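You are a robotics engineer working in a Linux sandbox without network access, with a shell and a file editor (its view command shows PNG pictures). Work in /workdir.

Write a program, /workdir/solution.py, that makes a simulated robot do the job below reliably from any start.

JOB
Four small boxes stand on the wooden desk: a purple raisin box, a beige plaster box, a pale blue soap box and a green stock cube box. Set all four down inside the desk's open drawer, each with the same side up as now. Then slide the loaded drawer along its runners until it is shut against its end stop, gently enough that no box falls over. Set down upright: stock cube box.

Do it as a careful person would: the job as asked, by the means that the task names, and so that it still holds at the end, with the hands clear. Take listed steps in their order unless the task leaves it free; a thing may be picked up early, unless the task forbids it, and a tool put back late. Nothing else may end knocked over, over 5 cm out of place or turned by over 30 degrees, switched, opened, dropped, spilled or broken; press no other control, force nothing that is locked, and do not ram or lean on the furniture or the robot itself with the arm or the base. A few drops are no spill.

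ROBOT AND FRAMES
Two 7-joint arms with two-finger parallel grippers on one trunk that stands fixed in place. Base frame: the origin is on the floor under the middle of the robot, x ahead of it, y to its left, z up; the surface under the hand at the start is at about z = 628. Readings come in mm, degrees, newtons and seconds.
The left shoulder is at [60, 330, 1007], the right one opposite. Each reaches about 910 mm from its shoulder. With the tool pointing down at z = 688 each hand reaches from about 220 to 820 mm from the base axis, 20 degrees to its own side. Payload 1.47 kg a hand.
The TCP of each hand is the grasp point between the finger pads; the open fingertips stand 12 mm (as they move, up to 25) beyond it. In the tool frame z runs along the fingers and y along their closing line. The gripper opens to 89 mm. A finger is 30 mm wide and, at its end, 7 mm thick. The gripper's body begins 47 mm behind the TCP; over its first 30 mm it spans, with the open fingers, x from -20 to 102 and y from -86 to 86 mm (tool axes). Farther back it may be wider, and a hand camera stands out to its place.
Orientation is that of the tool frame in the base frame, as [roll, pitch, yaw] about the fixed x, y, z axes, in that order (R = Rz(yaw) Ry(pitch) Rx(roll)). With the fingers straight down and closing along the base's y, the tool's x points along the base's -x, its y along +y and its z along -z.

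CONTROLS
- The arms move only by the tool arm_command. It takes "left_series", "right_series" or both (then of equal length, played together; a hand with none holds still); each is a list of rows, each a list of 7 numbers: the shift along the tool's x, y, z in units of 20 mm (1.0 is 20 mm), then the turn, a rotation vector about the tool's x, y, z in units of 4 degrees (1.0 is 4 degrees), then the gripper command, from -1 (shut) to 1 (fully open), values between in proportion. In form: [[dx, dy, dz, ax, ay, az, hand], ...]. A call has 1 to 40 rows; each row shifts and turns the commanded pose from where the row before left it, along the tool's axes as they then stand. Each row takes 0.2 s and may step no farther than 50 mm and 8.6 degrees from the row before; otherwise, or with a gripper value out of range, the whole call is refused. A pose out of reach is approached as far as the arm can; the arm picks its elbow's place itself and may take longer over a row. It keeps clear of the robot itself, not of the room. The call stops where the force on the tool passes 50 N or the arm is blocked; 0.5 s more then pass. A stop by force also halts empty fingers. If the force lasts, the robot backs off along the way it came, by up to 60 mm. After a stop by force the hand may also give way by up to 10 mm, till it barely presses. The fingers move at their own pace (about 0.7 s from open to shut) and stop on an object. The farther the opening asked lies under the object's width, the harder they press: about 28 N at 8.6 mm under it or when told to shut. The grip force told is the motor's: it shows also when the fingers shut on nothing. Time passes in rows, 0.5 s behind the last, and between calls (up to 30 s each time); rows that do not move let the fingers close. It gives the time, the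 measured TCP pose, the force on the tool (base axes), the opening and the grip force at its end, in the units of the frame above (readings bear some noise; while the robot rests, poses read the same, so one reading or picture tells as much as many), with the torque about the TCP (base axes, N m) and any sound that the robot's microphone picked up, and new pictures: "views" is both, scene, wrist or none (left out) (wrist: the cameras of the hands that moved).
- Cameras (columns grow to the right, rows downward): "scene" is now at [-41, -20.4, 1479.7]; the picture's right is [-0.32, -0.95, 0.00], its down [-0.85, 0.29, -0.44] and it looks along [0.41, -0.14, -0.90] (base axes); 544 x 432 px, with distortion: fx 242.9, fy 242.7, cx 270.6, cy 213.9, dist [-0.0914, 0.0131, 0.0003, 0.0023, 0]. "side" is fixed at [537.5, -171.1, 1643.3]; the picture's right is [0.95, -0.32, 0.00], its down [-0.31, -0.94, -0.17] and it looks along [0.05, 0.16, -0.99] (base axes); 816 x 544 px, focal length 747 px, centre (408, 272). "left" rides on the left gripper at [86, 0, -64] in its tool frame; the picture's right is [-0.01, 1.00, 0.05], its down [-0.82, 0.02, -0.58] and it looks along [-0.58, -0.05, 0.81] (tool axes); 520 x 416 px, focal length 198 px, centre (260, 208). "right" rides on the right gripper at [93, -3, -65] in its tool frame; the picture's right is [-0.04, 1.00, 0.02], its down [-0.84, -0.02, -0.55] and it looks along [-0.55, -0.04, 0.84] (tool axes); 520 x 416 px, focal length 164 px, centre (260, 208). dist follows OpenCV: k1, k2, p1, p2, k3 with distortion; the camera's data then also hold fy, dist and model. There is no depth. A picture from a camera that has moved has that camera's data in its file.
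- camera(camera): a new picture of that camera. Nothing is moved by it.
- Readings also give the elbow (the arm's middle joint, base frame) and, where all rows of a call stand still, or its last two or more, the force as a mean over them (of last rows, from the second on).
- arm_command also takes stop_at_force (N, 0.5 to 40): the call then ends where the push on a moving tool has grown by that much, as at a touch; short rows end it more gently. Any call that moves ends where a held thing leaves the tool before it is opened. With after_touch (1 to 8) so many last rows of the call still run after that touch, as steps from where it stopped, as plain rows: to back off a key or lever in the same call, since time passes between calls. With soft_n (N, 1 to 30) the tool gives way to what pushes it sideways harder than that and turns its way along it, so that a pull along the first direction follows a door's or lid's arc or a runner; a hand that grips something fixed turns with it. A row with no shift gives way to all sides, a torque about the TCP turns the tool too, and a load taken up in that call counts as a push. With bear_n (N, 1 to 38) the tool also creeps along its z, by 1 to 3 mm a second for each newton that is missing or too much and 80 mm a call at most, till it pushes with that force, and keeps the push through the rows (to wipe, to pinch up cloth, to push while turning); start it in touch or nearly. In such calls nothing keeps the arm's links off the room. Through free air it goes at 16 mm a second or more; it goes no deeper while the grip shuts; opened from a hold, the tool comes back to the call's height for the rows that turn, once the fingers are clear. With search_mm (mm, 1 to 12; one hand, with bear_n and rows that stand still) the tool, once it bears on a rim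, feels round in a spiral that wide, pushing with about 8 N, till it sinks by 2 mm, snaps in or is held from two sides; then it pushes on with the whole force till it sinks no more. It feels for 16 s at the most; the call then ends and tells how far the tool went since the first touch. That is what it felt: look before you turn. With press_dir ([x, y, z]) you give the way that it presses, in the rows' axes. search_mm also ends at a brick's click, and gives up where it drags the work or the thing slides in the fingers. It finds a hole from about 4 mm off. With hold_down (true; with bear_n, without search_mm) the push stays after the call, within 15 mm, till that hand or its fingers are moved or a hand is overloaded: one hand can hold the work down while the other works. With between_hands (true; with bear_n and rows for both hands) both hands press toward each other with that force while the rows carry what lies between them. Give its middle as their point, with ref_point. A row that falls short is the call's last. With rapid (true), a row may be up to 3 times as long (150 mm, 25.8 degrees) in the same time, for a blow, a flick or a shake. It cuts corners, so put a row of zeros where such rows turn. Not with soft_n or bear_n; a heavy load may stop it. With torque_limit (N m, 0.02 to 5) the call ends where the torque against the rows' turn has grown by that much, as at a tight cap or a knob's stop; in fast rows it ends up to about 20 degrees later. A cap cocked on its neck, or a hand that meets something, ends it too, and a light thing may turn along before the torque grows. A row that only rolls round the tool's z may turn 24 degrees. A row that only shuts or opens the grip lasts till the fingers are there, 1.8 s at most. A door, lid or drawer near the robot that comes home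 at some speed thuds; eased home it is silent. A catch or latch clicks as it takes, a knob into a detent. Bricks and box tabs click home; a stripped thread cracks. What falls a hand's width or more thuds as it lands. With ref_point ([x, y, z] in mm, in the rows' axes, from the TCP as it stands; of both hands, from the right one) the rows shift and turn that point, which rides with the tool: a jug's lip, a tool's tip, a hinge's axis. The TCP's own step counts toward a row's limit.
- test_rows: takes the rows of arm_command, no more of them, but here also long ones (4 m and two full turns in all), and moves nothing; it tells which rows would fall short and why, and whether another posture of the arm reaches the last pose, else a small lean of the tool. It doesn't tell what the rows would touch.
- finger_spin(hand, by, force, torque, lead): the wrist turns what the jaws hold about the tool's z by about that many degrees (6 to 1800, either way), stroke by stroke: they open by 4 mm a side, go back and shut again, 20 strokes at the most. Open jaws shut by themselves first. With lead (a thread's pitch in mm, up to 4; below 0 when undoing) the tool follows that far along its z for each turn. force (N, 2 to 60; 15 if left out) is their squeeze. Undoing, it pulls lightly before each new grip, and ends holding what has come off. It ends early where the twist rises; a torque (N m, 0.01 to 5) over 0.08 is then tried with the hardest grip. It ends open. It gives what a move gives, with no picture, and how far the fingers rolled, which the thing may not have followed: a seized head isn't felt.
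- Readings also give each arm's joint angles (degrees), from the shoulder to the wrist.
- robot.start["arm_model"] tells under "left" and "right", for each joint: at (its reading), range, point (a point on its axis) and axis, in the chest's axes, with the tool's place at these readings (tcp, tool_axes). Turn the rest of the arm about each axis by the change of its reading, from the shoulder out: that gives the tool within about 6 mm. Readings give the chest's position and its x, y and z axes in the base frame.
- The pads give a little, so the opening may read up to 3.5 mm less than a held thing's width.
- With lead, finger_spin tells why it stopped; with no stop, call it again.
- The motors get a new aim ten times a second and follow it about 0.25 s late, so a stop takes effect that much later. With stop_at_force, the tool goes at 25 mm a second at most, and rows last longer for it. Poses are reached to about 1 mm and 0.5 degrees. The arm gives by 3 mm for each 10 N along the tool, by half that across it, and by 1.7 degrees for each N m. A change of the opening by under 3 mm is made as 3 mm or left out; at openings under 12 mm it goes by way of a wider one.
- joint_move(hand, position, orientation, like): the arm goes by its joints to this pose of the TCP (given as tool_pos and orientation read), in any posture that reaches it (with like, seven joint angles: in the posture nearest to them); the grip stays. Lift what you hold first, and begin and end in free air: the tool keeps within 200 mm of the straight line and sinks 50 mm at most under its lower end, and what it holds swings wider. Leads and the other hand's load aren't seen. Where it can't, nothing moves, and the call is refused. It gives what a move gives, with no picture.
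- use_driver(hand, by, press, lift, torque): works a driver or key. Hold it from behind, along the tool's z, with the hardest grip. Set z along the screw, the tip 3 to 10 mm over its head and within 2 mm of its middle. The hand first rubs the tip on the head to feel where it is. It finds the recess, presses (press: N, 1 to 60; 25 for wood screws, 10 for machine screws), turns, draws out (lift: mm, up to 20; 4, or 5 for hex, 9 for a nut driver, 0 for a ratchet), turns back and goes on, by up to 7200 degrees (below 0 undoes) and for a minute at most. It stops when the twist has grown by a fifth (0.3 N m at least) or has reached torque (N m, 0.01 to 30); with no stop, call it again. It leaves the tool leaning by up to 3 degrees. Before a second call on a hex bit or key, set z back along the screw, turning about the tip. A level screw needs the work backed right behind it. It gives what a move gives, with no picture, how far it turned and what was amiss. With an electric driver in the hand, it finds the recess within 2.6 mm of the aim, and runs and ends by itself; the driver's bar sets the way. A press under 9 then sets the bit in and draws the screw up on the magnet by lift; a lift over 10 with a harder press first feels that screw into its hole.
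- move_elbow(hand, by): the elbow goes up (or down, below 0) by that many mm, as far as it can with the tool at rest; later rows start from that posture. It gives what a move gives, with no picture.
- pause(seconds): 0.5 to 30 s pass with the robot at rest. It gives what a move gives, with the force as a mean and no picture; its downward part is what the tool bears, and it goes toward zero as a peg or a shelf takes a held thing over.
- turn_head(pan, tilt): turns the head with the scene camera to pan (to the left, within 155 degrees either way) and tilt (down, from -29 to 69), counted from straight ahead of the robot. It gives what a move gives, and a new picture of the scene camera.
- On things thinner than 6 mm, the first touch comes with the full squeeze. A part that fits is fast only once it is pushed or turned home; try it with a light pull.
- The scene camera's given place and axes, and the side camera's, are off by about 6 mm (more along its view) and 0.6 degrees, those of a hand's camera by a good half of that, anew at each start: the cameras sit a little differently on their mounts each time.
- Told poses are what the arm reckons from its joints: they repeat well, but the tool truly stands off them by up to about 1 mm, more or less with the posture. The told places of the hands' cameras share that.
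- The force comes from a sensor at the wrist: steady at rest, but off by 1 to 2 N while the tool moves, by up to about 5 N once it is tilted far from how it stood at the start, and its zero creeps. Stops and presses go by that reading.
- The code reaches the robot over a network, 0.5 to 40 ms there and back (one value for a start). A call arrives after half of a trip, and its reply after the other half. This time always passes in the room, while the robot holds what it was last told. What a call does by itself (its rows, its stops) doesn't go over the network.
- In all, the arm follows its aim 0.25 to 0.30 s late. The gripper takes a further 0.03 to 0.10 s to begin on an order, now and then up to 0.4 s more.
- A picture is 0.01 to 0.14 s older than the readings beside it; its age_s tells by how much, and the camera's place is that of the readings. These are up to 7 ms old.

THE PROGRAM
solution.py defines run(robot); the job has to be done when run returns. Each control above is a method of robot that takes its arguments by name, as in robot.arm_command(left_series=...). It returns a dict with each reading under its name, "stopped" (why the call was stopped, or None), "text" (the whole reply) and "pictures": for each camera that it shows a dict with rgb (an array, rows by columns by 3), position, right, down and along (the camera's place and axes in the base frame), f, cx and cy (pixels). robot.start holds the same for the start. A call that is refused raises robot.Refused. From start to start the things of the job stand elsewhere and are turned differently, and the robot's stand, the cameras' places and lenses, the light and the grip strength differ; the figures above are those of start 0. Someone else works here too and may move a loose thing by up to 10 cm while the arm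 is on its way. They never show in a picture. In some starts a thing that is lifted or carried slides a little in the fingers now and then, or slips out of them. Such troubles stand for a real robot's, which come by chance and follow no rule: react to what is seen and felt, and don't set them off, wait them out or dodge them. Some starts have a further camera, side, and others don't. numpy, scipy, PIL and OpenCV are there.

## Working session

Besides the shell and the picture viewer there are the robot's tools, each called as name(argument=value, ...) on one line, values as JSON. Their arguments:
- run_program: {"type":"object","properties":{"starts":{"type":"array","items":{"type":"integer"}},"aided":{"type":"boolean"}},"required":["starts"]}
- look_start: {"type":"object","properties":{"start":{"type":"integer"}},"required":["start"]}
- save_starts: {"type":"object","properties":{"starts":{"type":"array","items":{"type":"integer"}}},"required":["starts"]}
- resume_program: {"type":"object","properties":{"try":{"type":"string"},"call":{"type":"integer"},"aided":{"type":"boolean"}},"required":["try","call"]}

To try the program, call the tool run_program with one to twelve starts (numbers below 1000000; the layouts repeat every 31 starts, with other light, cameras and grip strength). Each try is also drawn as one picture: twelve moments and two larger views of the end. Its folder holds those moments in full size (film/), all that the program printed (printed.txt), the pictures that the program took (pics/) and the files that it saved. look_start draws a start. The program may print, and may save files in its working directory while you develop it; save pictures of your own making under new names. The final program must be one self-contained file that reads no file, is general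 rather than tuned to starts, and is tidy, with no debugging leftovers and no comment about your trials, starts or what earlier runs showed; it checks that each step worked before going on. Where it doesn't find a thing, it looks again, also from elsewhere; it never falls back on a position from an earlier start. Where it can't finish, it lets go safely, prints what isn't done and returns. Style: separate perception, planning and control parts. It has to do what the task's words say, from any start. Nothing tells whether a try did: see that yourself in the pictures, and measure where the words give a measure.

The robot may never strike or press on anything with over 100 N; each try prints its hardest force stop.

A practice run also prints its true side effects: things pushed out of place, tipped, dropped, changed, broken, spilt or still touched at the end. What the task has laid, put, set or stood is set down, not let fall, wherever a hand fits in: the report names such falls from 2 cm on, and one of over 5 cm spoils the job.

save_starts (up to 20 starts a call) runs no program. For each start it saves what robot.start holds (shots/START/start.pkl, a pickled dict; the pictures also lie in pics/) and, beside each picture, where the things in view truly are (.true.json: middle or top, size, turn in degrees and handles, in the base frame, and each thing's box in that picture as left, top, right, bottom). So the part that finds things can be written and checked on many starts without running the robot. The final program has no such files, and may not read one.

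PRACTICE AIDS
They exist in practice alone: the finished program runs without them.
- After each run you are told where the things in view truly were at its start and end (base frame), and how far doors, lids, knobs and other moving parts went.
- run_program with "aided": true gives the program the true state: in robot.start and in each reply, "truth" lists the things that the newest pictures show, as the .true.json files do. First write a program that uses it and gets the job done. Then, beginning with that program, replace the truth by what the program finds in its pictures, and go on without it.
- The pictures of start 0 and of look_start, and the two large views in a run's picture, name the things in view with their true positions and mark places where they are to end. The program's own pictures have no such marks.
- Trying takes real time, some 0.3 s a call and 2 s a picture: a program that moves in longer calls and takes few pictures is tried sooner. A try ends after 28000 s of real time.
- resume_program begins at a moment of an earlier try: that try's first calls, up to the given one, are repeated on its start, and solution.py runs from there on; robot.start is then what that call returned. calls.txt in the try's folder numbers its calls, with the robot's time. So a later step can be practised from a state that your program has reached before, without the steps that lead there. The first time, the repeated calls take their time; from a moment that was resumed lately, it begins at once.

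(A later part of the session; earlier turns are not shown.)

```bash
cd /workdir && sed -n 1,370p src/c_percept.py
```

```text
# ======================================================================================
# Perception
# ======================================================================================

# A tone is log(red / green), log(green / blue) and the log of the brightness against the
# desk's. A printed or shaded surface shows the tones of streaks: from, to and spread.
TOP_TONE, FLOOR_TONE = (0.48, 0.68, 0.0), (0.28, 0.43, 0.25)
PALETTE = {
    "veneer": [((0.40, 0.45, 0.20), (0.62, 1.10, -0.60), (0.04, 0.15, 0.24)),
               ((0.45, 0.50, 0.10), (0.28, 0.24, 0.50), (0.035, 0.07, 0.15))],
    "lining": [((0.23, 0.36, 0.45), (0.35, 0.56, -0.20), (0.025, 0.07, 0.22))],
    "dark": [((0.02, 0.02, -0.35), (0.15, 0.13, -1.60), (0.06, 0.07, 0.22))],
    "paper": [((0.00, 0.03, 0.85), (0.11, 0.19, 0.75), (0.045, 0.05, 0.24))],
    "blue": [((-0.11, -0.03, 0.80), (0.02, 0.04, 0.20), (0.05, 0.055, 0.20))],
    "purple": [((0.12, -0.08, 0.40), (0.48, -0.50, -0.40), (0.07, 0.10, 0.30))],
    "maroon": [((0.18, 0.13, 0.55), (0.78, 0.32, -0.35), (0.07, 0.08, 0.22))],
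    "green": [((-0.04, 0.33, 0.55), (-0.12, 1.20, -0.10), (0.06, 0.09, 0.20)),
              ((0.02, 0.45, 0.10), (0.08, 1.00, -0.80), (0.07, 0.17, 0.22))]}
WOOD = ("veneer", "lining")
PRINT = ("paper", "blue", "purple", "maroon", "green")
BOX_COLOURS = {"raisin box": ("purple",), "plaster box": ("paper", "maroon"),
               "soap box": ("paper", "blue"), "stock cube box": ("green",)}


def streak_likelihood(tones, start, end, spread):
    start, end, spread = np.float32([start, end, spread])
    way, offset = (end - start) / spread, (tones - start) / spread
    along = offset @ way
    share = np.clip(along / (way @ way), 0, 1)
    square = norm(offset) ** 2 - 2 * share * along + share ** 2 * (way @ way)
    return (1 + square / 6) ** -4.5 / (spread.prod() * (2.35 + norm(way)))


def sample(image, pixels):
    """The image's values at a table of pixel places."""
    return cv2.remap(image, np.float32(pixels), None, cv2.INTER_LINEAR,
                     borderMode=cv2.BORDER_REPLICATE)


def camera_pose(picture):
    axes = np.c_[picture["right"], picture["down"], picture["along"]]
    return make_pose(picture["position"], Rotation.from_matrix(axes).as_matrix())


class Mount:
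    """How far a camera sits off its told place: a shift and a turn, in its own axes."""

    def __init__(self, millimetres, degrees):
        self.spread = np.r_[millimetres * np.array([1, 1, 2]), np.full(3, degrees * DEG)]
        self.offset = np.eye(4)

    @property
    def measures(self):
        return np.r_[self.offset[:3, 3], rotation_vector(self.offset[:3, :3])]

    @measures.setter
    def measures(self, values):
        self.offset = make_pose(values[:3], Rotation.from_rotvec(values[3:]).as_matrix())

    def expected(self):
        return np.zeros(6), self.spread


@dataclass(eq=False)
class Fingertips:
    """The ends of a hand's fingers. Their known place tells how its camera is mounted."""
    tool: np.ndarray
    gap: float
    measures: tuple = ()

    def expected(self):
        return (), ()

    def _pads(self, start, end):
        tip, side = fingertip(self.gap), self.gap / 2
        return [Block.spanning(self.tool, (-13.7, 15.2), (s * side, s * (side + 7.6)),
                               (tip - start, tip - end)) for s in (-1, 1)]

    def parts(self):
        return [(pad, ("dark",), 14) for pad in self._pads(2.2, 32)]

    def roots(self):
        """Where the pads join the rest of the fingers and have no outline."""
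        return [root.grown(4) for root in self._pads(32, 32)]


class View:
    """One picture, with its camera and with the robot's own parts masked out."""

    STRIDE = 4

    def __init__(self, picture, mount, robot_balls, fingertips=None):
        self.mount, self.fingertips = mount, fingertips
        self.told = camera_pose(picture)
        self.focal = np.array([picture["f"], picture.get("fy", picture["f"])])
        self.centre = np.array([picture["cx"], picture["cy"]]) - 0.5
        self.distortion = np.array(picture.get("dist", np.zeros(5)), float)
        self.rgb = cv2.GaussianBlur(np.asarray(picture["rgb"], np.float32), (0, 0), 0.6)
        self.rgb *= max(1.0, 190 / (np.percentile(self.rgb, 99) + 1))
        self.size = np.array(self.rgb.shape[1::-1])
        red, green, blue = np.moveaxis(np.log(self.rgb + 8), -1, 0)
        self.tones = np.dstack([red - green, green - blue, (red + green + blue) / 3])
        self.rays = self._rays()
        self.unmasked = self._unmasked(robot_balls)
        self.shares = {}

    @property
    def pose(self):
        return self.told @ self.mount.offset

    @property
    def eye(self):
        return self.pose[:3, 3]

    def _rays(self):
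        columns, rows = (np.arange(0, n, self.STRIDE) + self.STRIDE / 2 for n in self.size)
        flat = (np.stack(np.meshgrid(columns, rows), -1) - self.centre) / self.focal
        rays = cv2.undistortPoints(flat.reshape(-1, 1, 2), np.eye(3), self.distortion)[:, 0]
        rays = np.c_[rays, np.ones(len(rays))].reshape(len(rows), len(columns), 3)
        return rays / norm(rays)[..., None]

    def _unmasked(self, balls):
        centres, radii = apply(inverse(self.pose), balls[:, :3]), balls[:, 3] + 3
        edge = np.sqrt(np.maximum(norm(centres) ** 2 - radii ** 2, 0))
        return ~(self.rays @ centres[edge > 0].T > edge[edge > 0]).any(-1)

    def local(self, points):
        return (points - self.eye) @ self.pose[:3, :3]

    def project(self, points):
        """Pixel places of points; those behind or far beside the camera land off the picture."""
        local = self.local(points)
        flat = local[..., :2] / np.maximum(local[..., 2:], 1e-3)
        if self.distortion.any():
            k1, k2, p1, p2, k3 = self.distortion
            x, y = np.moveaxis(np.clip(flat, -2, 2), -1, 0)
            r = x * x + y * y
            bend = np.stack([2 * p1 * x * y + p2 * (r + 2 * x * x),
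                             2 * p2 * x * y + p1 * (r + 2 * y * y)], -1)
            scale = 1 + r * (k1 + r * (k2 + r * k3))
            flat = np.where(r[..., None] < 4, flat * scale[..., None] + bend, flat)
        return np.clip(flat, -50, 50) * self.focal + self.centre

    def open_at(self, pixels):
        inside = ((pixels > 2) & (pixels < self.size - 3)).all(-1)
        cells = (np.clip(pixels, 0, self.size - 1) / self.STRIDE).astype(int)
        return inside & self.unmasked[cells[..., 1], cells[..., 0]]

    def shows(self, points, past=()):
        """Which points are in the picture, hidden neither by the robot nor by the given blocks."""
        shown = self.open_at(self.project(points))
        for block in past:
            shown &= ~block.hides(self.eye, points)
        return shown

    def brownness(self, least=0.13, most=1.0):
        """From 1 for browns with a redness in this range to -1 for all other tones."""
        smooth = cv2.blur(self.tones, (5, 5))
        grey = smooth[(np.abs(smooth[..., 1]) < 0.14) & (np.abs(smooth[..., 2] - 4.5) < 0.9)]
        cast = np.median(np.vstack([grey, np.zeros(3)]), 0) * (1, 1, 0)
        red, yellow, light = np.moveaxis(self.tones - np.float32(cast), -1, 0)
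        margins = [(red - least) / 0.05, (most - red) / 0.08, (yellow - 0.2) / 0.07,
                   (light - 3.5) / 0.2]
        return np.clip(np.minimum.reduce(margins), -1, 1)

    def sort_colours(self, desk):
        """Takes the colour cast and the exposure from the wood, and applies the palette."""
        top = desk.to_base(lattice((10, 420), (-30, desk.left_end - 10), 0, 12))
        floor = desk.to_base(lattice((min(desk.face + 30, -12), 0), desk.inside[1], desk.floor + 1, 12))
        brown, casts = self.brownness(), []
        for points, tone, past in ((top, TOP_TONE, []), (floor, FLOOR_TONE, desk.screens())):
            pixels = self.project(points)
            wood = self.shows(points, past) & (sample(brown, pixels) > -0.5)
            casts.append(sample(self.tones, pixels)[wood] - tone)
        casts = np.vstack(casts + [np.tile((0, 0, 4.4), (5, 1))])
        cast, odds = np.median(casts, 0), {}
        for name, streaks in PALETTE.items():
            tones = self.tones - np.float32(cast * ((1, 0.5, 1) if name in WOOD else (0.5, 0.3, 1)))
            odds[name] = np.mean([streak_likelihood(tones, *streak) for streak in streaks], 0)
        total = sum(odds.values()) + 0.1
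        self.shares = {name: np.float32(part / total) for name, part in odds.items()}

    def share(self, names):
        """For each pixel, the chance that it shows one of the named surfaces."""
        return sum(self.shares[name] for name in names)

    def drop_image(self):
        """Frees the pixels; what was traced in them needs only the camera."""
        self.rgb = self.tones = self.shares = None


def overlay(views, images, points):
    """What each view's image holds at a table of points; NaN where it does not show them."""
    return np.array([np.where(view.shows(points), sample(image, view.project(points)), np.nan)
                     for view, image in zip(views, images)])


def consensus(layers):
    """Agreement of overlaid evidence, in which a no weighs more than a yes."""
    known = ~np.isnan(layers)
    weights = known * np.where(layers < 0, 2.5, 1.0)
    return (weights * np.nan_to_num(layers)).sum(0) / np.maximum(weights.sum(0), 1)


# ---- Fitting models to edges ----

@dataclass
class Trace:
    """Where points of a thing's outline were found in one view."""
    view: View
    thing: object
    index: np.ndarray       # into the thing's edge points
    pixels: np.ndarray
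    normals: np.ndarray
    sureness: np.ndarray    # from 0, where no edge showed, to 1
    spread: np.ndarray      # in pixels

    def errors(self, points):
        away = self.view.project(points) - self.pixels
        return (away * self.normals).sum(1) / self.spread

    def agrees(self, tolerance=1.2):
        errors = self.errors(edge_points(self.thing)[self.index])
        return (self.sureness > 0.3) & (np.abs(errors) < tolerance)


def edge_points(thing):
    return np.vstack([block.edges(count)[:, 0] for block, _, count in thing.parts()])


def trace_outline(view, thing, reach, screens, backdrops):
    """Looks for a thing's outline within `reach` mm of where the model has it.

    Points are left out where a screen hides them or a backdrop of like colour lies behind them.
    """
    found, first = [], 0
    for block, colours, count in thing.parts():
        edges = block.edges(count)
        points, sight = edges[:, 0], edges[:, 0] - view.eye
        facing = np.einsum("nfi,ni->nf", edges[:, 2:], sight) < 0
        depth = view.local(points)[:, 2]
        usable = (facing[:, 0] != facing[:, 1]) & (depth > 40)
        apart = norm(view.project(points + edges[:, 1]) - view.project(points))
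        usable &= (np.arange(len(edges)) // len(EDGES) + 1) % np.ceil(2.5 / (apart + 1e-6)) == 0
        own = thing is view.fingertips
        usable &= own | view.shows(points)
        for screen in screens:
            usable &= ~screen.hides(view.eye, points - 4 * sight / norm(sight)[:, None])
        for backdrop in backdrops:
            usable &= ~backdrop.hides(view.eye, points + 0.6 * sight)
        index = np.flatnonzero(usable)
        if len(index):
            pixels, normals, sureness, spread = find_edges(view, edges[index], colours, reach)
            sureness *= own | view.open_at(pixels + 2 * normals)
            found.append((index + first, pixels, normals, sureness, spread))
        first += len(edges)
    return [Trace(view, thing, *map(np.concatenate, zip(*found)))] if found else []


def trace_scene(views, desk, boxes, reach):
    traces = []
    for view in views:
        screens = [screen.grown(-1) for screen in desk.screens()] + desk.keep_out()
        traces += trace_outline(view, desk, reach, screens, desk.flanks() + boxes)
        if view.fingertips:
            traces += trace_outline(view, view.fingertips, min(reach, 6), view.fingertips.roots(), [])
        for box in boxes:
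            screens = [screen.grown(4) for screen in desk.screens()] if desk.holds(box) else []
            others = [b.grown(3) for b in boxes if b is not box]
            traces += trace_outline(view, box, reach, screens, others)
    return traces


def find_edges(view, edges, colours, reach):
    """Across each edge point, the sharpest step from these colours to others."""
    points = edges[:, 0]
    pixels = view.project(points)
    along = view.project(points + 0.1 * edges[:, 1]) - pixels
    along /= norm(along)[:, None] + 1e-9
    normals = along @ [[0, 1], [-1, 0]]
    outward = view.project(points + edges[:, 2] + edges[:, 3]) - pixels
    normals *= np.sign((normals * outward).sum(1))[:, None]
    scale = view.focal[0] / view.local(points)[:, 2]
    limit = np.clip(reach * scale, 2.5, 25)
    steps = np.arange(-limit.max() - 4, limit.max() + 4, 0.4)
    lines = pixels[:, None] + steps[:, None] * normals[:, None]
    inside, rgb = (np.mean([sample(image, lines + side * along[:, None]) for side in (-1.5, 0, 1.5)], 0)
                   for image in (view.share(colours), view.rgb))
    contrast = ndimage.correlate1d(inside, np.r_[np.ones(10), 0, -np.ones(10)] / 10, axis=1)
    sharpness = norm(np.gradient(rgb, axis=1)) + 1.5
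    merit = np.maximum(contrast, 0) ** 1.5 * sharpness * (np.abs(steps) < limit[:, None])
    best = np.arange(len(points)), merit.argmax(1)
    sureness = np.clip((contrast[best] - 0.15) / 0.4, 0, 1)
    return lines[best], normals, sureness, np.hypot(1.0, scale)


def adjust(traces, desk, tolerance):
    """Moves the things and the cameras' mounts so that the outlines fall on their traces."""
    things = list(dict.fromkeys([desk] + [trace.thing for trace in traces]))
    unknowns = things + list(dict.fromkeys(trace.view.mount for trace in traces))
    ends = np.cumsum([len(unknown.measures) for unknown in unknowns])
    columns = dict(zip(unknowns, np.split(np.arange(ends[-1]), ends[:-1])))
    for _ in range(3):
        values = np.concatenate([unknown.measures for unknown in unknowns])
        expected, spread = np.hstack([unknown.expected() for unknown in unknowns])
        rows, errors = [np.diag(1 / spread)], [(values - expected) / spread]
        for box in (thing for thing in things if isinstance(thing, Box) and not thing.askew):
            resting = np.zeros((1, len(values)))    # its foot less the height of what it stands on
            resting[0, [columns[box][2], 2, 5]] = 4, -4, -4 * desk.holds(box)
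            rows.append(resting)
            errors.append(resting @ values)
        shapes = {thing: edge_motions(thing) for thing in things}
        for trace in traces:
            points, motions = (part[trace.index] for part in shapes[trace.thing])
            error = trace.errors(points)
            pull = np.stack([(trace.errors(points + 0.1 * axis) - error) / 0.1 for axis in (X, Y, Z)], 1)
            axes = trace.view.pose[:3, :3]
            row = np.zeros((len(points), len(values)))
            row[:, columns[trace.thing]] = np.einsum("ni,nik->nk", pull, motions)
            row[:, columns[trace.view.mount]] = -np.c_[pull @ axes,
                                                       np.cross(points - trace.view.eye, pull) @ axes]
            weight = trace.sureness / (1 + (error / tolerance) ** 2)
            rows.append(row * weight[:, None])
            errors.append(error * weight)
        rows, errors = np.vstack(rows), np.concatenate(errors)
        values = values - np.linalg.solve(rows.T @ rows, rows.T @ errors)
        for unknown in unknowns:
            unknown.measures = values[columns[unknown]]


def edge_motions(thing):
    """A thing's edge points, and how they move with each of its measures."""
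    points, probe = edge_points(thing), replace(thing)
    motions = np.zeros(points.shape + (len(thing.measures),))
    for i, step in enumerate(1e-3 * np.eye(len(thing.measures))):
        probe.measures = thing.measures + step
        motions[..., i] = (edge_points(probe) - points) / 1e-3
    return points, motions


def support(traces, thing, tolerance=1.2):
    """The share of a thing's outline that showed where the model has it, and of how many points."""
    agrees = [a for trace in traces if trace.thing is thing for a in trace.agrees(tolerance)]
    return sum(agrees) / max(len(agrees), 1), len(agrees)


# ---- Finding the desk ----

def guess_desks(views, height):
    """Rough places for the desk, each with a score up to 1, from its outline seen from above."""
    cell = 10.0
    plane = lattice((-500, 1500), (-1300, 1300), height, cell)
    top, lining, drawer = (
        np.float32(consensus(overlay(views, [v.brownness(*red) for v in views], plane - drop * Z)))
        for drop, red in ((0, (0.25, 1)), (45, (0.13, 0.4)), (45, (0.13, 1))))
    offsets = lattice((-600, 600), (-600, 600), 0, cell)
    end, half = Desk.left_end, Desk.front_half
    patches = [(top, 2.0, (10, 480), (20, end - 5)), (top, 1.0, (10, 480), (end - 60, end - 5)),
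               (top, 1.0, (0, 40), (-450, end - 5)), (top, -2.0, (-80, 480), (end + 5, end + 80)),
               (lining, 2.0, (-150, -10), (25 - half, half - 25)),
               (drawer, 1.0, (-170, 0), (5 - half, half - 5)),
               (drawer, -0.7, (-400, -310), (-half, half)),
               (drawer, -0.7, (-260, -10), (half + 5, half + 70)),
               (drawer, -1.0, (-260, -10), (-half - 70, -half - 5))]
    yaws, scores = np.arange(0, 360, 3) * DEG, []
    for axes in turn(Z, yaws)[:, :3, :3]:
        x, y, _ = np.moveaxis(offsets @ axes, -1, 0)
        score = 0
```

```bash
cd /workdir && sed -n 371,701p src/c_percept.py
```

```text
        for layer in (top, lining, drawer):
            masks = [(weight, (x > xs[0]) & (x < xs[1]) & (y > ys[0]) & (y < ys[1]))
                     for which, weight, xs, ys in patches if which is layer]
            kernel = sum(weight * mask / mask.sum() for weight, mask in masks)
            score = score + cv2.filter2D(layer, -1, kernel, borderType=cv2.BORDER_CONSTANT)
        within_reach = (plane @ axes[:, 0] > 100) & (norm(plane[..., :2]) < 1100)
        scores.append(score * within_reach / sum(abs(patch[1]) for patch in patches))
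    scores = np.array(scores)
    for _ in range(4):
        k, *spot = np.unravel_index(scores.argmax(), scores.shape)
        origin = plane[tuple(spot)]
        yield Desk(level_pose(*origin, yaws[k]), 190.0), scores.max()
        scores[(np.cos(yaws - yaws[k]) > 0.9)[:, None, None] & (norm(plane - origin) < 120)] = 0


def find_opening(views, desk):
    """How far the drawer stands out, roughly: where most of its outline shows."""
    def merit(opening):
        traces = trace_scene(views, replace(desk, opening=opening), [], 10)
        return sum((trace.sureness - 0.5).sum() for trace in traces)

    return max(np.arange(0, 380, 12.0), key=merit)


def find_clutter(views, desk, boxes):
    """Blocks for the tall things, which stand where no view shows the desk's top or a box."""
    cell, height, margin = 2.0, 200.0, 4.0
    table = lattice((0, 480), (-200, desk.left_end - 4), 0, cell)
    points = desk.to_base(table)
    wood = overlay(views, [view.share(WOOD) for view in views], points)
    for layer, view in zip(wood, views):
        layer[~view.shows(points, [box.grown(3) for box in boxes])] = np.nan
    bare = (wood >= 0.5).any(0)
    covered = (wood < 0.5).any(0) & ~bare
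    trust = np.clip((table[..., 1] + 110) / 50, 0.03, 1)    # the far side is seen at a slant only
    blocks = []
    while (depth := ndimage.distance_transform_edt(np.pad(covered, 1))[1:-1, 1:-1]).max() > 8:
        seed = np.unravel_index(depth.argmax(), depth.shape)
        yaw, ranges = best_rectangle(trust * (1.0 * covered - bare - 0.05), seed)
        xs, ys = cell * ranges + (-margin, margin)
        blocks.append(Block.spanning(desk.frame @ level_pose(*table[seed], yaw), xs, ys, (0, height)))
        covered &= blocks[-1].distance(points + Z) > 0
    return blocks


def best_rectangle(evidence, seed):
    """The turn and the ranges, in cells from the seed, of the rectangle with most evidence."""
    reach, fits = 120, []
    offsets = lattice((-reach, reach), (-reach, reach), 0, 1)
    evidence = np.pad(evidence, 1, constant_values=-0.05)
    for yaw in np.arange(90) * DEG:
        turned = sample(evidence.T, offsets @ turn(Z, yaw)[:2, :3].T + seed + 1)
        ranges = reach + np.array([(-5, 5), (-5, 5)])
        for axis in (0, 1, 0, 1):
            running = np.moveaxis(turned, axis, 0)[:, slice(*ranges[1 - axis])].sum(1).cumsum()
            ranges[axis] = running[:reach].argmin() + 1, running[reach:].argmax() + reach + 1
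        fits.append((np.ptp(running[ranges[1] - 1]), yaw, ranges - reach - 0.5))
    return max(fits)[1:]


# ---- Finding the boxes ----

class BoxSearch:
    """Searches views for boxes on the desk's top or in the drawer, beside the known ones."""

    def __init__(self, views, desk, in_drawer, known):
        self.views, self.desk, self.known = views, desk, known
        self.random = np.random.default_rng(0)
        self.level = desk.floor if in_drawer else 0.0
        self.area = desk.inside if in_drawer else ((0, 480), (-170, desk.left_end))
        self.weights = [self._weights(view, in_drawer) for view in views]

    def _weights(self, view, in_drawer):
        """How much each pixel tells: nothing where the robot, the desk or a box is in the way."""
        desk, eye = self.desk, self.desk.local(view.eye)
        rays = view.rays @ (desk.frame[:3, :3].T @ view.pose[:3, :3]).T
        height = desk.wall_top if in_drawer else 25.0
        hits = eye + rays * (height - eye[2]) / np.minimum(rays[..., 2:], -1e-3)
        low, high = np.array(self.area).T
        outside = np.maximum(low - hits[..., :2], hits[..., :2] - high)
        if in_drawer:
            tells = (hits[..., 0] > low[0]) & (outside[..., 1] < 0)
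            for screen in desk.top(), desk.front():
                tells &= ~screen.hides(view.eye, desk.to_base(hits))
        else:
            tells = outside.max(-1) < 50
        for box in self.known:
            tells &= ~box.hides(view.eye, desk.to_base(eye + 2000 * rays))
        return cv2.resize(np.float32(tells & view.unmasked), tuple(view.size))

    def candidates(self, name, askew):
        """Likely poses of a box: the area that each explains, and the box."""
        images = [weights * (0.7 * view.share(BOX_COLOURS[name]) + 0.6 * view.share(PRINT)
                             - 0.7 * view.share(WOOD) - 0.3)
                  for view, weights in zip(self.views, self.weights)]
        spots = self.desk.to_base(lattice(*self.area, self.level, 5))
        heat = np.nansum(overlay(self.views, images, spots + 20 * Z), 0)
        heat = cv2.GaussianBlur(heat, (0, 0), 2.2)
        warm = heat > max(0.1, 0.3 * heat.max())
        sums, seen = ([image.cumsum(1) for image in group] for group in (images, self.weights))
        sizes, found = np.sort(BOX_SIZES[name])[::-1] / 2, []
        for seed in spots[warm][spread_out(spots[warm], np.argsort(-heat[warm]), 6)]:
            stands = [self._climb(sums, seed, Box(np.eye(4), sizes[order], name, askew=askew))
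                      for order in ([0, 1, 2], [0, 2, 1], [1, 2, 0])]
            area, box = max(stands, key=lambda stand: stand[0])
            shown = self._total(seen, box.at(CORNERS)[None], seed)[0]
            if area > max(0.3 * shown, 500):
                found.append((area, box))
        return found

    def _climb(self, sums, seed, box):
        """Sets the box where its outline takes in most evidence, near the seed."""
        best = level_pose(*seed + box.half[2] * Z, np.arange(12) * 15 * DEG)
        freedom = np.array([(1, 1, box.askew), 1.3 * DEG * np.array([box.askew, box.askew, 1])])
        for spread in (24, 20, 15) * box.askew + (11, 7, 4, 2.5, 1.2):
            poses = np.tile(best, (70 if box.askew else 13, 1, 1))
            noise = self.random.normal(size=(len(poses), 2, 3)) * spread * freedom
            noise[:len(best)] = 0
            poses[:, :3, 3] += noise[:, 0]
            poses[:, :3, :3] = Rotation.from_rotvec(noise[:, 1]).as_matrix() @ poses[:, :3, :3]
            corners = apply(poses, CORNERS * box.half)
            sunk = np.maximum(seed[2] - corners[..., 2].min(1), 0)
            poses[:, 2, 3] += sunk
            totals = self._total(sums, corners + sunk[:, None, None] * Z, seed)
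            best = poses[np.argsort(-totals)[:6]]
        box.pose = best[0]
        return totals.max(), box.recast(max(ROLLS, key=lambda roll: box.pose[2] @ roll[2]))

    def _total(self, sums, corners, seed):
        """The evidence within the outlines of cuboids, over all views, in square mm."""
        total = np.zeros(len(corners))
        for view, running in zip(self.views, sums):
            depth = view.local(seed)[2]
            if depth > 60:
                total += outline_sums(running, view.project(corners)) * (depth / view.focal[0]) ** 2
        return total


def outline_sums(running, corners):
    """An image's sum within each cuboid's outline, from its running sums along the rows."""
    height, width = running.shape
    top, bottom = (np.clip(end(corners[..., 1], 1), 0, height - 1) for end in (np.min, np.max))
    rows = top[:, None] + (bottom - top)[:, None] * (np.arange(16) + 0.5) / 16
    start, way = corners[:, EDGES[:, 0], None], np.diff(corners[:, EDGES], axis=2)
    share = (rows[:, None] - start[..., 1]) / (way[..., 1] + 1e-9)
    crossed, columns = np.abs(share - 0.5) <= 0.5, start[..., 0] + share * way[..., 0]
    left, right = (sample(running, np.dstack([np.clip(ends - 0.5, 0, width - 1), rows])) for ends in
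                   (np.where(crossed, columns, width).min(1), np.where(crossed, columns, 0).max(1)))
    return (right - left).mean(1) * (bottom - top)


def find_boxes(views, desk, names, known=(), askew=False):
    """Those of the named boxes that the views show, no two of them in one place."""
    searches = [BoxSearch(views, desk, in_drawer, known) for in_drawer in (False, True)]
    options = [[c for search in searches for c in search.candidates(name, askew)] + [(0, None)]
               for name in names]

    @functools.cache
    def overlap(one, two):
        return one.distance(two.at(lattice((-1, 1), (-1, 1), -0.3, 0.25).reshape(-1, 3))).min() < -5

    def worth(choice):
        boxes = [box for _, box in choice if box]
        pairs = [*itertools.combinations(boxes, 2), *itertools.product(boxes, () if askew else known)]
        return -1 if any(overlap(*pair) for pair in pairs) else sum(area for area, _ in choice)

    return [box for _, box in max(itertools.product(*options), key=worth) if box]


def face_prints(views, box, screens):
    """For each face of a box: how sharply the best view shows it, and its pattern."""
    face, prints = lattice((-0.8, 0.8), (-0.8, 0.8), 1, 0.04), []
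    for axis, side in itertools.product(range(3), (-1, 1)):
        points = box.at(np.roll(face * (1, 1, side), axis + 1, -1))
        best = 0.0, np.zeros(face.shape[:2])
        for view in views:
            sight = view.eye - points.mean((0, 1))
            facing = side * box.pose[:3, axis] @ sight / norm(sight)
            sharpness = (facing - 0.2) * min(view.focal[0] / norm(sight), 1)
            if sharpness > best[0] and view.shows(points, screens).mean() > 0.85:
                light = sample(view.tones[..., 2], view.project(points))
                cells = 25 / np.roll(box.half, -axis - 1)[:2]   # to the mm
                pattern = ndimage.gaussian_filter(light, 1.5 * cells) - ndimage.gaussian_filter(light, 14 * cells)
                best = sharpness, pattern / np.hypot(pattern.std(), 0.02)
        prints.append(best)
    return prints


def likeness(prints, others):
    return sum(min(a, b) * ((one * two).mean() - 0.45) for (a, one), (b, two) in zip(prints, others))


class Scene:
    """What is known of the desk, the boxes and the things around them."""

    DESK_HEIGHT = 740.0     # of a usual desk: where the search begins

    def __init__(self):
        self.desk, self.clutter = None, []
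        self.boxes, self.traces = {}, []
        self.prints, self.meant = {}, {}
        self.set_down = set()   # the boxes that were last let go on a surface, and did not fall

    def waiting(self):
        """The boxes that still have to be picked up."""
        return [box for box in self.boxes.values() if box not in self.stored()]

    def stored(self):
        return [box for box in self.boxes.values() if box.name in self.set_down
                and self.desk.holds(box) and not box.rolls_needed and not box.askew]

    def neighbours(self, box):
        return [b for b in self.boxes.values() if b is not box]

    def missing(self):
        return [name for name in BOX_SIZES if name not in self.boxes]

    def taken(self, box):
        del self.boxes[box.name]
        self.set_down.discard(box.name)

    def placed(self, box):
        self.boxes[box.name], self.meant[box.name] = box, box.up[2]
        self.set_down.add(box.name)

    def _fit(self, views, desk, boxes, reaches):
        """Fits the desk and the boxes to new views and to the earlier traces."""
        for reach in reaches:
            fresh = trace_scene(views, desk, boxes, reach)
            adjust(self.traces + fresh, desk, max(1.0, reach / 5))
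        return fresh

    def locate_desk(self, views):
        """Finds the desk in views from afar, and tells whether they leave no doubt."""
        best = 0.0
        for desk, score in guess_desks(views, self.DESK_HEIGHT):
            if score + 1.5 < best:
                break
            for view in views:
                view.sort_colours(desk)
            desk.opening = max(find_opening(views, desk), 100)
            share, count = support(self._fit(views, desk, [], (45, 30, 18, 10, 6)), desk)
            score += share * min(count / 200, 1) + len(find_boxes(views, desk, BOX_SIZES)) / 8
            if score > best:
                best, self.desk, self.clutter = score, desk, desk.unexplored()
            for view in views:
                view.mount.offset = np.eye(4)
        return best > 1.6

    def survey(self, views):
        """Finds the boxes and the clutter in views from several sides."""
        desk = self.desk
        for view in views:
            view.sort_colours(desk)
        if not self.traces:
            desk.opening = find_opening(views, desk)
            self._fit(views, desk, [], (30, 18, 10, 6))
        known = list(self.boxes.values())
        traces = trace_scene(views, desk, known, 4)
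        stayed = [box for box in known for share, count in [support(traces, box, 2.5)]
                  if share > 0.7 or count < 12]
        found = self._search(views, stayed)
        self.boxes = {box.name: box for box in stayed + found}
        self.traces += self._fit(views, desk, stayed + found, (4, 3))
        self.clutter = find_clutter(views, desk, stayed + found)
        for box in found:
            self._recognise(views, box)

    def _search(self, views, known):
        """The other boxes that the views show: standing flat or, failing that, askew."""
        best = {name: (0.42, None) for name in BOX_SIZES if all(b.name != name for b in known)}
        for askew in (False, True):
            sure = known + [box for share, box in best.values() if share > 0.65]
            names = [name for name, (share, _) in best.items() if share <= 0.65
                     and (name in self.prints or not askew)]
            found = find_boxes(views, self.desk, names, sure, askew) if names else []
            traces = self._fit(views, self.desk, sure + found, (8, 5, 3)) if found else []
            for box in found:
                share = support(traces, box)[0] - 0.08 * askew
                say('found', box.name, askew, round(share, 2), support(traces, box)[1], self.desk.local(box.middle), 2 * box.half, round(np.degrees(np.arccos(min(box.pose[2, 2], 1)))))  #DEV
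                if share > best[box.name][0]:
                    best[box.name] = share, box
        return [box for _, box in best.values() if box]

    def _recognise(self, views, box):
        """Learns a box's print at first sight; later the print tells which side was up."""
        screens = self.neighbours(box) + self.desk.screens()
        if box.name not in self.prints:
            self.prints[box.name] = np.argsort(box.half), face_prints(views, box, screens)
            self.set_down.add(box.name)
            return
        shape, prints = self.prints[box.name]
        meant = self.meant.get(box.name, 1.0)
        bias = 0.3 if box.name in self.set_down else 0.04

        def merit(roll):
            unturned = abs(roll[2, 2] - meant) < 0.5
            return likeness(prints, face_prints(views, box.recast(roll), screens)) + bias * unturned

        rolls = [roll for roll in ROLLS if (np.argsort(box.recast(roll).half) == shape).all()]
        box.up = max(rolls, key=merit)[2, :3]
        say('side', box.name, box.up, [(r[2, :3].astype(int).tolist(), round(merit(r), 2)) for r in rolls])  #DEV

    def confirms(self, view, box, least_share):
        """Whether a close view shows the box where it is thought to be. If so, it is taken in."""
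        view.sort_colours(self.desk)
        twin = replace(box)
        others = [b for b in self.boxes.values() if b is not box]
        for reach in (9, 5, 3):
            fresh = [trace for trace in trace_scene([view], self.desk, others + [twin], reach)
                     if trace.thing is twin]
            adjust(self.traces + fresh, self.desk, max(1.0, reach / 5))
        share, count = support(fresh, twin, 1.8)
        moved = norm(twin.at(CORNERS) - box.at(CORNERS)).max()
        say('confirm', box.name, round(share, 2), count, round(moved, 1))  #DEV
        if count >= 12 and (share < least_share or moved > 7):
            return False
        self.traces += [replace(trace, thing=box) for trace in fresh]
        adjust(self.traces, self.desk, 1.0)
        return True

    def drawer_moved(self, opening):
        """The drawer takes its boxes along, and what was traced before no longer holds."""
        move = shift(*(self.desk.opening - opening) * self.desk.frame[:3, 0])
        for box in self.stored():
            box.pose = move @ box.pose
        self.desk.opening, self.traces = opening, []

    def measure_opening(self, view):
        view.sort_colours(self.desk)
        self.drawer_moved(find_opening([view], self.desk))
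```

```bash
cd /workdir && sed -n 1,330p src/d_plan.py
```

```text
# ======================================================================================
# Planning
# ======================================================================================

FAR = 60.0          # clearances are not told apart beyond this
TRAVEL_ROOM = 14.0  # the clearance kept on the way from one place to the next
LINK_ROOM = 10.0    # what the arm's links keep on top of the hand's clearance


@dataclass
class Obstacles:
    blocks: list
    balls: np.ndarray = None

    def plus(self, blocks):
        return replace(self, blocks=self.blocks + list(blocks))

    def clearance(self, centres, radii):
        """The least distance from any obstacle, for each set of balls in a stack."""
        least = np.full(centres.shape[:-2], FAR)
        if not least.size:
            return least
        middles = centres.mean(-2)
        spans = (norm(centres - middles[..., None, :]) + radii).max(-1)
        for solid in self.blocks:
            near = solid.distance(middles) - spans < least
            if near.any():
                gaps = (solid.distance(centres[near]) - radii).min(-1)
                least[near] = np.minimum(least[near], gaps)
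        if self.balls is not None:
            near = self._from_balls(middles) - spans < least
            if near.any():
                gaps = (self._from_balls(centres[near]) - radii).min(-1)
                least[near] = np.minimum(least[near], gaps)
        return least

    def _from_balls(self, points):
        gaps = cdist(points.reshape(-1, 3), self.balls[:, :3]) - self.balls[:, 3]
        return gaps.min(1).reshape(points.shape[:-1])


@dataclass
class Reach:
    """A pose that the tool sinks to from straight above, and the posture it comes from."""
    tool: np.ndarray
    above: np.ndarray
    standoff: np.ndarray
    posture: np.ndarray     # at the standoff
    cost: float


@dataclass
class Grasp:
    hand: str
    box: Box
    reach: Reach
    load: Box               # the gripped box in the tool frame, with the z that it is set down with
    width: float
    gap: float              # the opening on the way down
    room: float


@dataclass(eq=False)
class Place:
    box: Box
    reach: Reach


@dataclass
class Drag:
    """A box drawn over the desk by fingertips that press on its top."""
    hand: str
    box: Box
    reach: Reach
    move: np.ndarray

    GAP = 12.0


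@dataclass
class Stroke:
    """A push of the shut fingers on the drawer's face."""
    hand: str
    touch: np.ndarray       # the tool at the face, in the desk frame, with the drawer shut
    until: float            # the opening at which the stroke ends
    posture: np.ndarray     # a little before the face
    cost: float

    LEAD = 20.0

    def tool(self, desk, opening):
        return desk.frame @ shift(-opening) @ self.touch


def squeeze_cost(room, ample):
    return 13 * np.maximum(1 - room / ample, 0) ** 2


def release_gap(width):
    return min(width + 12, FULL_GAP)


def side_grips(box, quarter):
    """Ways to pinch one pair of a box's sides: tool poses, holds and costs.

    The tool tilts about its closing line. A little lean or skew, which the box follows as the
    fingers shut, adds reach where nothing else does.
    """
    length, width, height = 2 * box.half[[quarter % 2, 1 - quarter % 2, 2]]
    deep = max(4.0, height - 32)
    tilt, lean, skew, along, lowest = grid(
        np.radians([0, 7, 14, 21, 28, 36, 45, 54, -7, -14, -21, -28, -36, -45, -54]),
        np.radians([0, -8, 8]), np.radians([0, -11, 11]),
        np.linspace(-1, 1, 7) * max(length / 2 - 13, 3), (deep, max(deep + 4, height - 12)))
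    x, y, back = grid(np.linspace(-16, 16, 9), (-1, 1), np.linspace(0, 38, 11))
    pads = np.c_[x, y * width / 2, fingertip(width - 2) - back]

    def seated(rotations):
        points = apply(rotations, pads)
        rise = lowest - points[..., 2].min(1)
        touching = points[..., 2] + rise[:, None] < height
        middles = apply(rotations, pads * (1, 0, 1))
        centre = (middles * touching[..., None]).sum(1) / touching.sum(1)[:, None]
        place = shift(along - centre[:, 0], -centre[:, 1], rise - height / 2)
        return turn(Z, quarter * np.pi / 2) @ place @ rotations

    square = turn(Y, tilt) @ DOWN
    tools = box.pose @ seated(turn(Z, skew) @ turn(X, lean) @ square)
    cost = ((tilt / (30 * DEG)) ** 2 + (along / 25) ** 2 + 4.0 * (lean != 0) + 4.0 * (skew != 0)
            + 2.5 * (lowest > deep) + 0.8 * (width > length) + 1.0 * (height > 1.3 * length))
    spread = 32 * np.abs(np.tan(skew)) + height * np.abs(np.tan(lean))
    return tools, inverse(seated(square)), cost, width, width + spread


def grip_families(box, rolling):
    """The box as it will be set down, with what side_grips gives, for each pair of its sides.

    With `rolling`, it is set down a quarter turn nearer to right side up.
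    """
    for quarter, angle in itertools.product(range(4), (-90, 90) if rolling else (0,)):
        rolled = box.recast(turn((Y, X)[quarter % 2], angle * DEG))
        if not rolling or rolled.rolls_needed < box.rolls_needed:
            flatter = min(box, rolled, key=lambda b: b.half[2])
            tools, holds, *rest = side_grips(flatter, quarter)
            yield rolled, tools, holds @ inverse(flatter.pose) @ rolled.pose, *rest


def level_routes(start, end, heights):
    """Ways for a box, as (step, way, 4, 4) in the desk frame: up, and round one corner to the end.

    The box turns on the way, and is upright again by the corner.
    """
    leaning = np.cross(Z, start[:3, 2])
    leaning *= np.arccos(min(start[2, 2], 1)) / max(norm(leaning), 1e-9)
    yaw = heading(Rotation.from_rotvec(-leaning).as_matrix() @ start[:3, :3])
    swing = (heading(end) - yaw) % (2 * np.pi)
    x, y, z, turned, swing = grid((-70, 35, start[0, 3]), [*np.linspace(start[1, 3], end[1, 3], 3), 90],
                                  heights, (0, 0.5, 1), (swing, swing - 2 * np.pi))
    up, corner, over = (np.array(np.broadcast_arrays(*stop)) for stop in (
        (*start[:2, 3], z, yaw, 1), (x, y, z, yaw + turned * swing, 0), (*end[:2, 3], z, yaw + swing, 0)))
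    *places, tilted = np.hstack([np.linspace(up, corner, 18, False, axis=1),
                                 np.linspace(corner, over, 19, axis=1)])
    routes = level_pose(*places)
    routes[..., :3, :3] = Rotation.from_rotvec(tilted[:, :1] * leaning).as_matrix()[:, None] @ routes[..., :3, :3]
    return routes


class Planner:
    """Chooses postures, paths, grasps, places and pushes for what a Scene knows."""

    def __init__(self, arms, scene):
        self.arms, self.scene = arms, scene
        self.idle = {}      # the posture of each arm while the other one works
        self.random = np.random.default_rng(0)
        trunk = shift(*(arms["left"].shoulder + arms["right"].shoulder) / 2)
        self.trunk = [Block.spanning(trunk, (-200, 118), (-460, 460), (-320, -262)),
                      Block.spanning(trunk, (-150, 30), (-90, 90), (-1000, -300)),
                      Block.spanning(trunk, (-200, -70), (-60, 60), (-300, 560))]
        self.mounts = [Block.spanning(shift(*arm.shoulder), (-70, 70), (-70, 70), (-270, 70))
                       for arm in arms.values()]

    # ---- Clearance ----

    def obstacles(self, hand, boxes):
        """All that is in a hand's way, but for the surfaces that the boxes stand on."""
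        desk = self.scene.desk
        blocks = self.trunk + desk.fittings() + desk.keep_out() + self.scene.clutter + list(boxes)
        balls = self.arms[other(hand)].coarse_balls(self.idle[other(hand)]) + (0, 0, 0, 15)
        return Obstacles(blocks, balls)

    def everything(self, hand):
        return self.obstacles(hand, self.scene.boxes.values()).plus(self.scene.desk.supports())

    def link_room(self, hand, q, obstacles):
        return obstacles.clearance(*self.arms[hand].link_balls(q)) - LINK_ROOM

    def room(self, hand, q, balls, obstacles):
        tools = self.arms[hand].tool(q)
        return np.minimum(obstacles.plus(self.mounts).clearance(*carried(tools, balls)),
                          self.link_room(hand, q, obstacles))

    # ---- Paths ----

    def path(self, hand, start, goal, balls, obstacles):
        """Postures that lead from start to goal by straight moves of the joints, or None."""
        for scatter in (0, 60, 200):
            nodes = np.vstack([start, goal, self._waypoints(hand, start, goal, scatter)])
            room = self.room(hand, nodes, balls, obstacles)
            keep = (room > TRAVEL_ROOM) | (np.arange(len(nodes)) < 2)
            route = self._search(hand, nodes[keep], room[keep], balls, obstacles)
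            if route is not None:
                return route
        return None

    def _waypoints(self, hand, start, goal, scatter):
        arm = self.arms[hand]
        ends = np.array([start, goal, np.r_[start[:6], goal[6]], np.r_[goal[:6], start[6]],
                         (start + goal) / 2])
        which, rise = grid(range(len(ends)), (0, 35, 80, 140, 220))
        raised, reached = arm.solve(shift(z=rise) @ arm.tool(ends)[which], ends[which])
        raised = raised[reached & ((rise > 0) | (which > 1))]
        around = np.vstack([ends, raised])
        around = around[self.random.integers(len(around), size=scatter)]
        around += self.random.normal(size=around.shape) * np.radians([25, 18, 12, 18, 15, 20, 40])
        return np.vstack([raised, np.clip(around, arm.low, arm.high)])

    def _search(self, hand, nodes, room, balls, obstacles):
        """The shortest way from node 0 to node 1; a leg is checked only when a way needs it."""
        levers = np.array([600, 600, 400, 450, 280, 280, 120])
        lengths = cdist(nodes * levers, nodes * levers)
        costs, checked = lengths + 60, set()
        for _ in range(250):
            total, before = dijkstra(costs, indices=1, return_predecessors=True)
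            if not np.isfinite(total[0]):
                return None
            route = [0]
            while route[-1] != 1:
                route.append(before[route[-1]])
            for a, b in zip(route, route[1:]):
                if (a, b) in checked:
                    continue
                leg = np.linspace(nodes[a], nodes[b], int(lengths[a, b] / 12) + 3)
                gone = np.linspace(0, lengths[a, b], len(leg))
                needed = np.minimum(room[a] + 0.05 * gone, room[b] + 0.05 * gone[::-1]) - 1.5
                needed = np.minimum(needed, TRAVEL_ROOM)
                if (self.room(hand, leg, balls, obstacles) < needed).any():
                    costs[a, b] = costs[b, a] = 0
                    break
                checked.add((a, b))
            else:
                return [q for a, b in zip(route, route[1:])
                        for q in self._split(hand, nodes[a], nodes[b])]
        return None

    def _split(self, hand, a, b):
        """Cuts a leg until the tool stays near the straight line on each piece."""
        way = self.arms[hand].tool(np.linspace(a, b, 9))[:, :3, 3]
        if norm(way - np.linspace(way[0], way[-1], 9)).max() < 35:
            return [b]
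        return self._split(hand, a, (a + b) / 2) + self._split(hand, (a + b) / 2, b)

    def rest_postures(self, hand, now):
        """Folded postures out of the other arm's way, the best first."""
        arm = self.arms[hand]
        outward = np.sign(arm.shoulder[1])
        q = np.tile(np.radians([0.0, -42, 0, 135, 0, 87, 0]), (6, 1))
        q[:, 0] = arm.sense * outward * np.radians([35, 20, 5, -10, -25, -40])
        q[:, 6] = np.clip(now[6], -90 * DEG, 90 * DEG)
        return q[self.room(hand, q, arm.hand_balls(FULL_GAP), self.everything(hand)) > 35]

    # ---- Looking ----

    def viewpoints(self, hand, now, view, eye, targets):
        """Postures that show the targets to a hand's camera from near the eye, the best first.

        `view` is any picture of that camera with the fingers open.
        """
        arm = self.arms[hand]
        inward = (arm.shoulder - eye) * (1, 1, 0)
        back, spin, pitch = grid(np.arange(0, 281, 40.0), np.arange(0, 360, 20) * DEG,
                                 np.radians([8, 20, 32]))
        eyes = eye + back[:, None] * inward / norm(inward)
        along = targets.mean(0) - eyes
        along /= norm(along)[:, None]
        right = np.cross(np.c_[np.cos(spin), np.sin(spin), 0 * spin], along)
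        right /= norm(right)[:, None]
        cameras = shift(*eyes.T)
        cameras[:, :3, :3] = np.stack([right, np.cross(along, right), along], -1)
        cameras = cameras @ turn(X, -pitch)
        shown = view.shows(apply(view.pose @ inverse(cameras), targets)).mean(1)
        tools = cameras @ inverse(arm.lens)
        q, reached = arm.solve(tools)
        cost = (12 * (1 - shown) + back / 50 + 2 * (1 + tools[:, 2, 2]) + arm.strain(q)
                + 0.25 * np.abs(q - now).max(1))
        q, cost = q[reached], cost[reached]
        clear = self.room(hand, q, arm.hand_balls(FULL_GAP), self.everything(hand)) > 22
        return q[clear][np.argsort(cost[clear])]

    # ---- Picking and placing ----

    def reaches(self, hand, tools, rise, costs, balls, obstacles):
        """A Reach for each tool pose that the arm can sink to along `rise`, under its index."""
        arm = self.arms[hand]
        solid = obstacles.plus(self.scene.desk.supports())
        q, reached = arm.solve(tools)
        index = np.flatnonzero(reached)
        index = index[self.link_room(hand, q[index], solid) > 0]
        if not len(index):
            return {}
        q, tools = q[index], tools[index]
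        above = shift(*rise) @ tools
        standoff = self._standoffs(above, balls, solid)
        ways = [shift(*rise * share) @ tools for share in (0.33, 0.67)] + [above, standoff]
        postures, through = arm.follow(q, ways)
        through &= self.room(hand, postures[-1], balls, solid) > 5
        strain = np.maximum(arm.strain(q), arm.strain(postures[-1]))
        return {i: Reach(tools[k], above[k], standoff[k], postures[-1, k], costs[i] + strain[k])
                for k, i in enumerate(index) if through[k]}

    @staticmethod
    def _standoffs(poses, balls, obstacles):
        """The poses, each moved a little aside if it is too near something to travel from."""
        tight = obstacles.clearance(*carried(poses, balls)) < TRAVEL_ROOM
        bearing = np.arange(8) * np.pi / 4
        aside = shift(20 * np.cos(bearing), 20 * np.sin(bearing), 5) @ poses[tight][:, None]
        best = obstacles.clearance(*carried(aside, balls)).argmax(1)
        poses = poses.copy()
        poses[tight] = aside[np.arange(len(best)), best]
```

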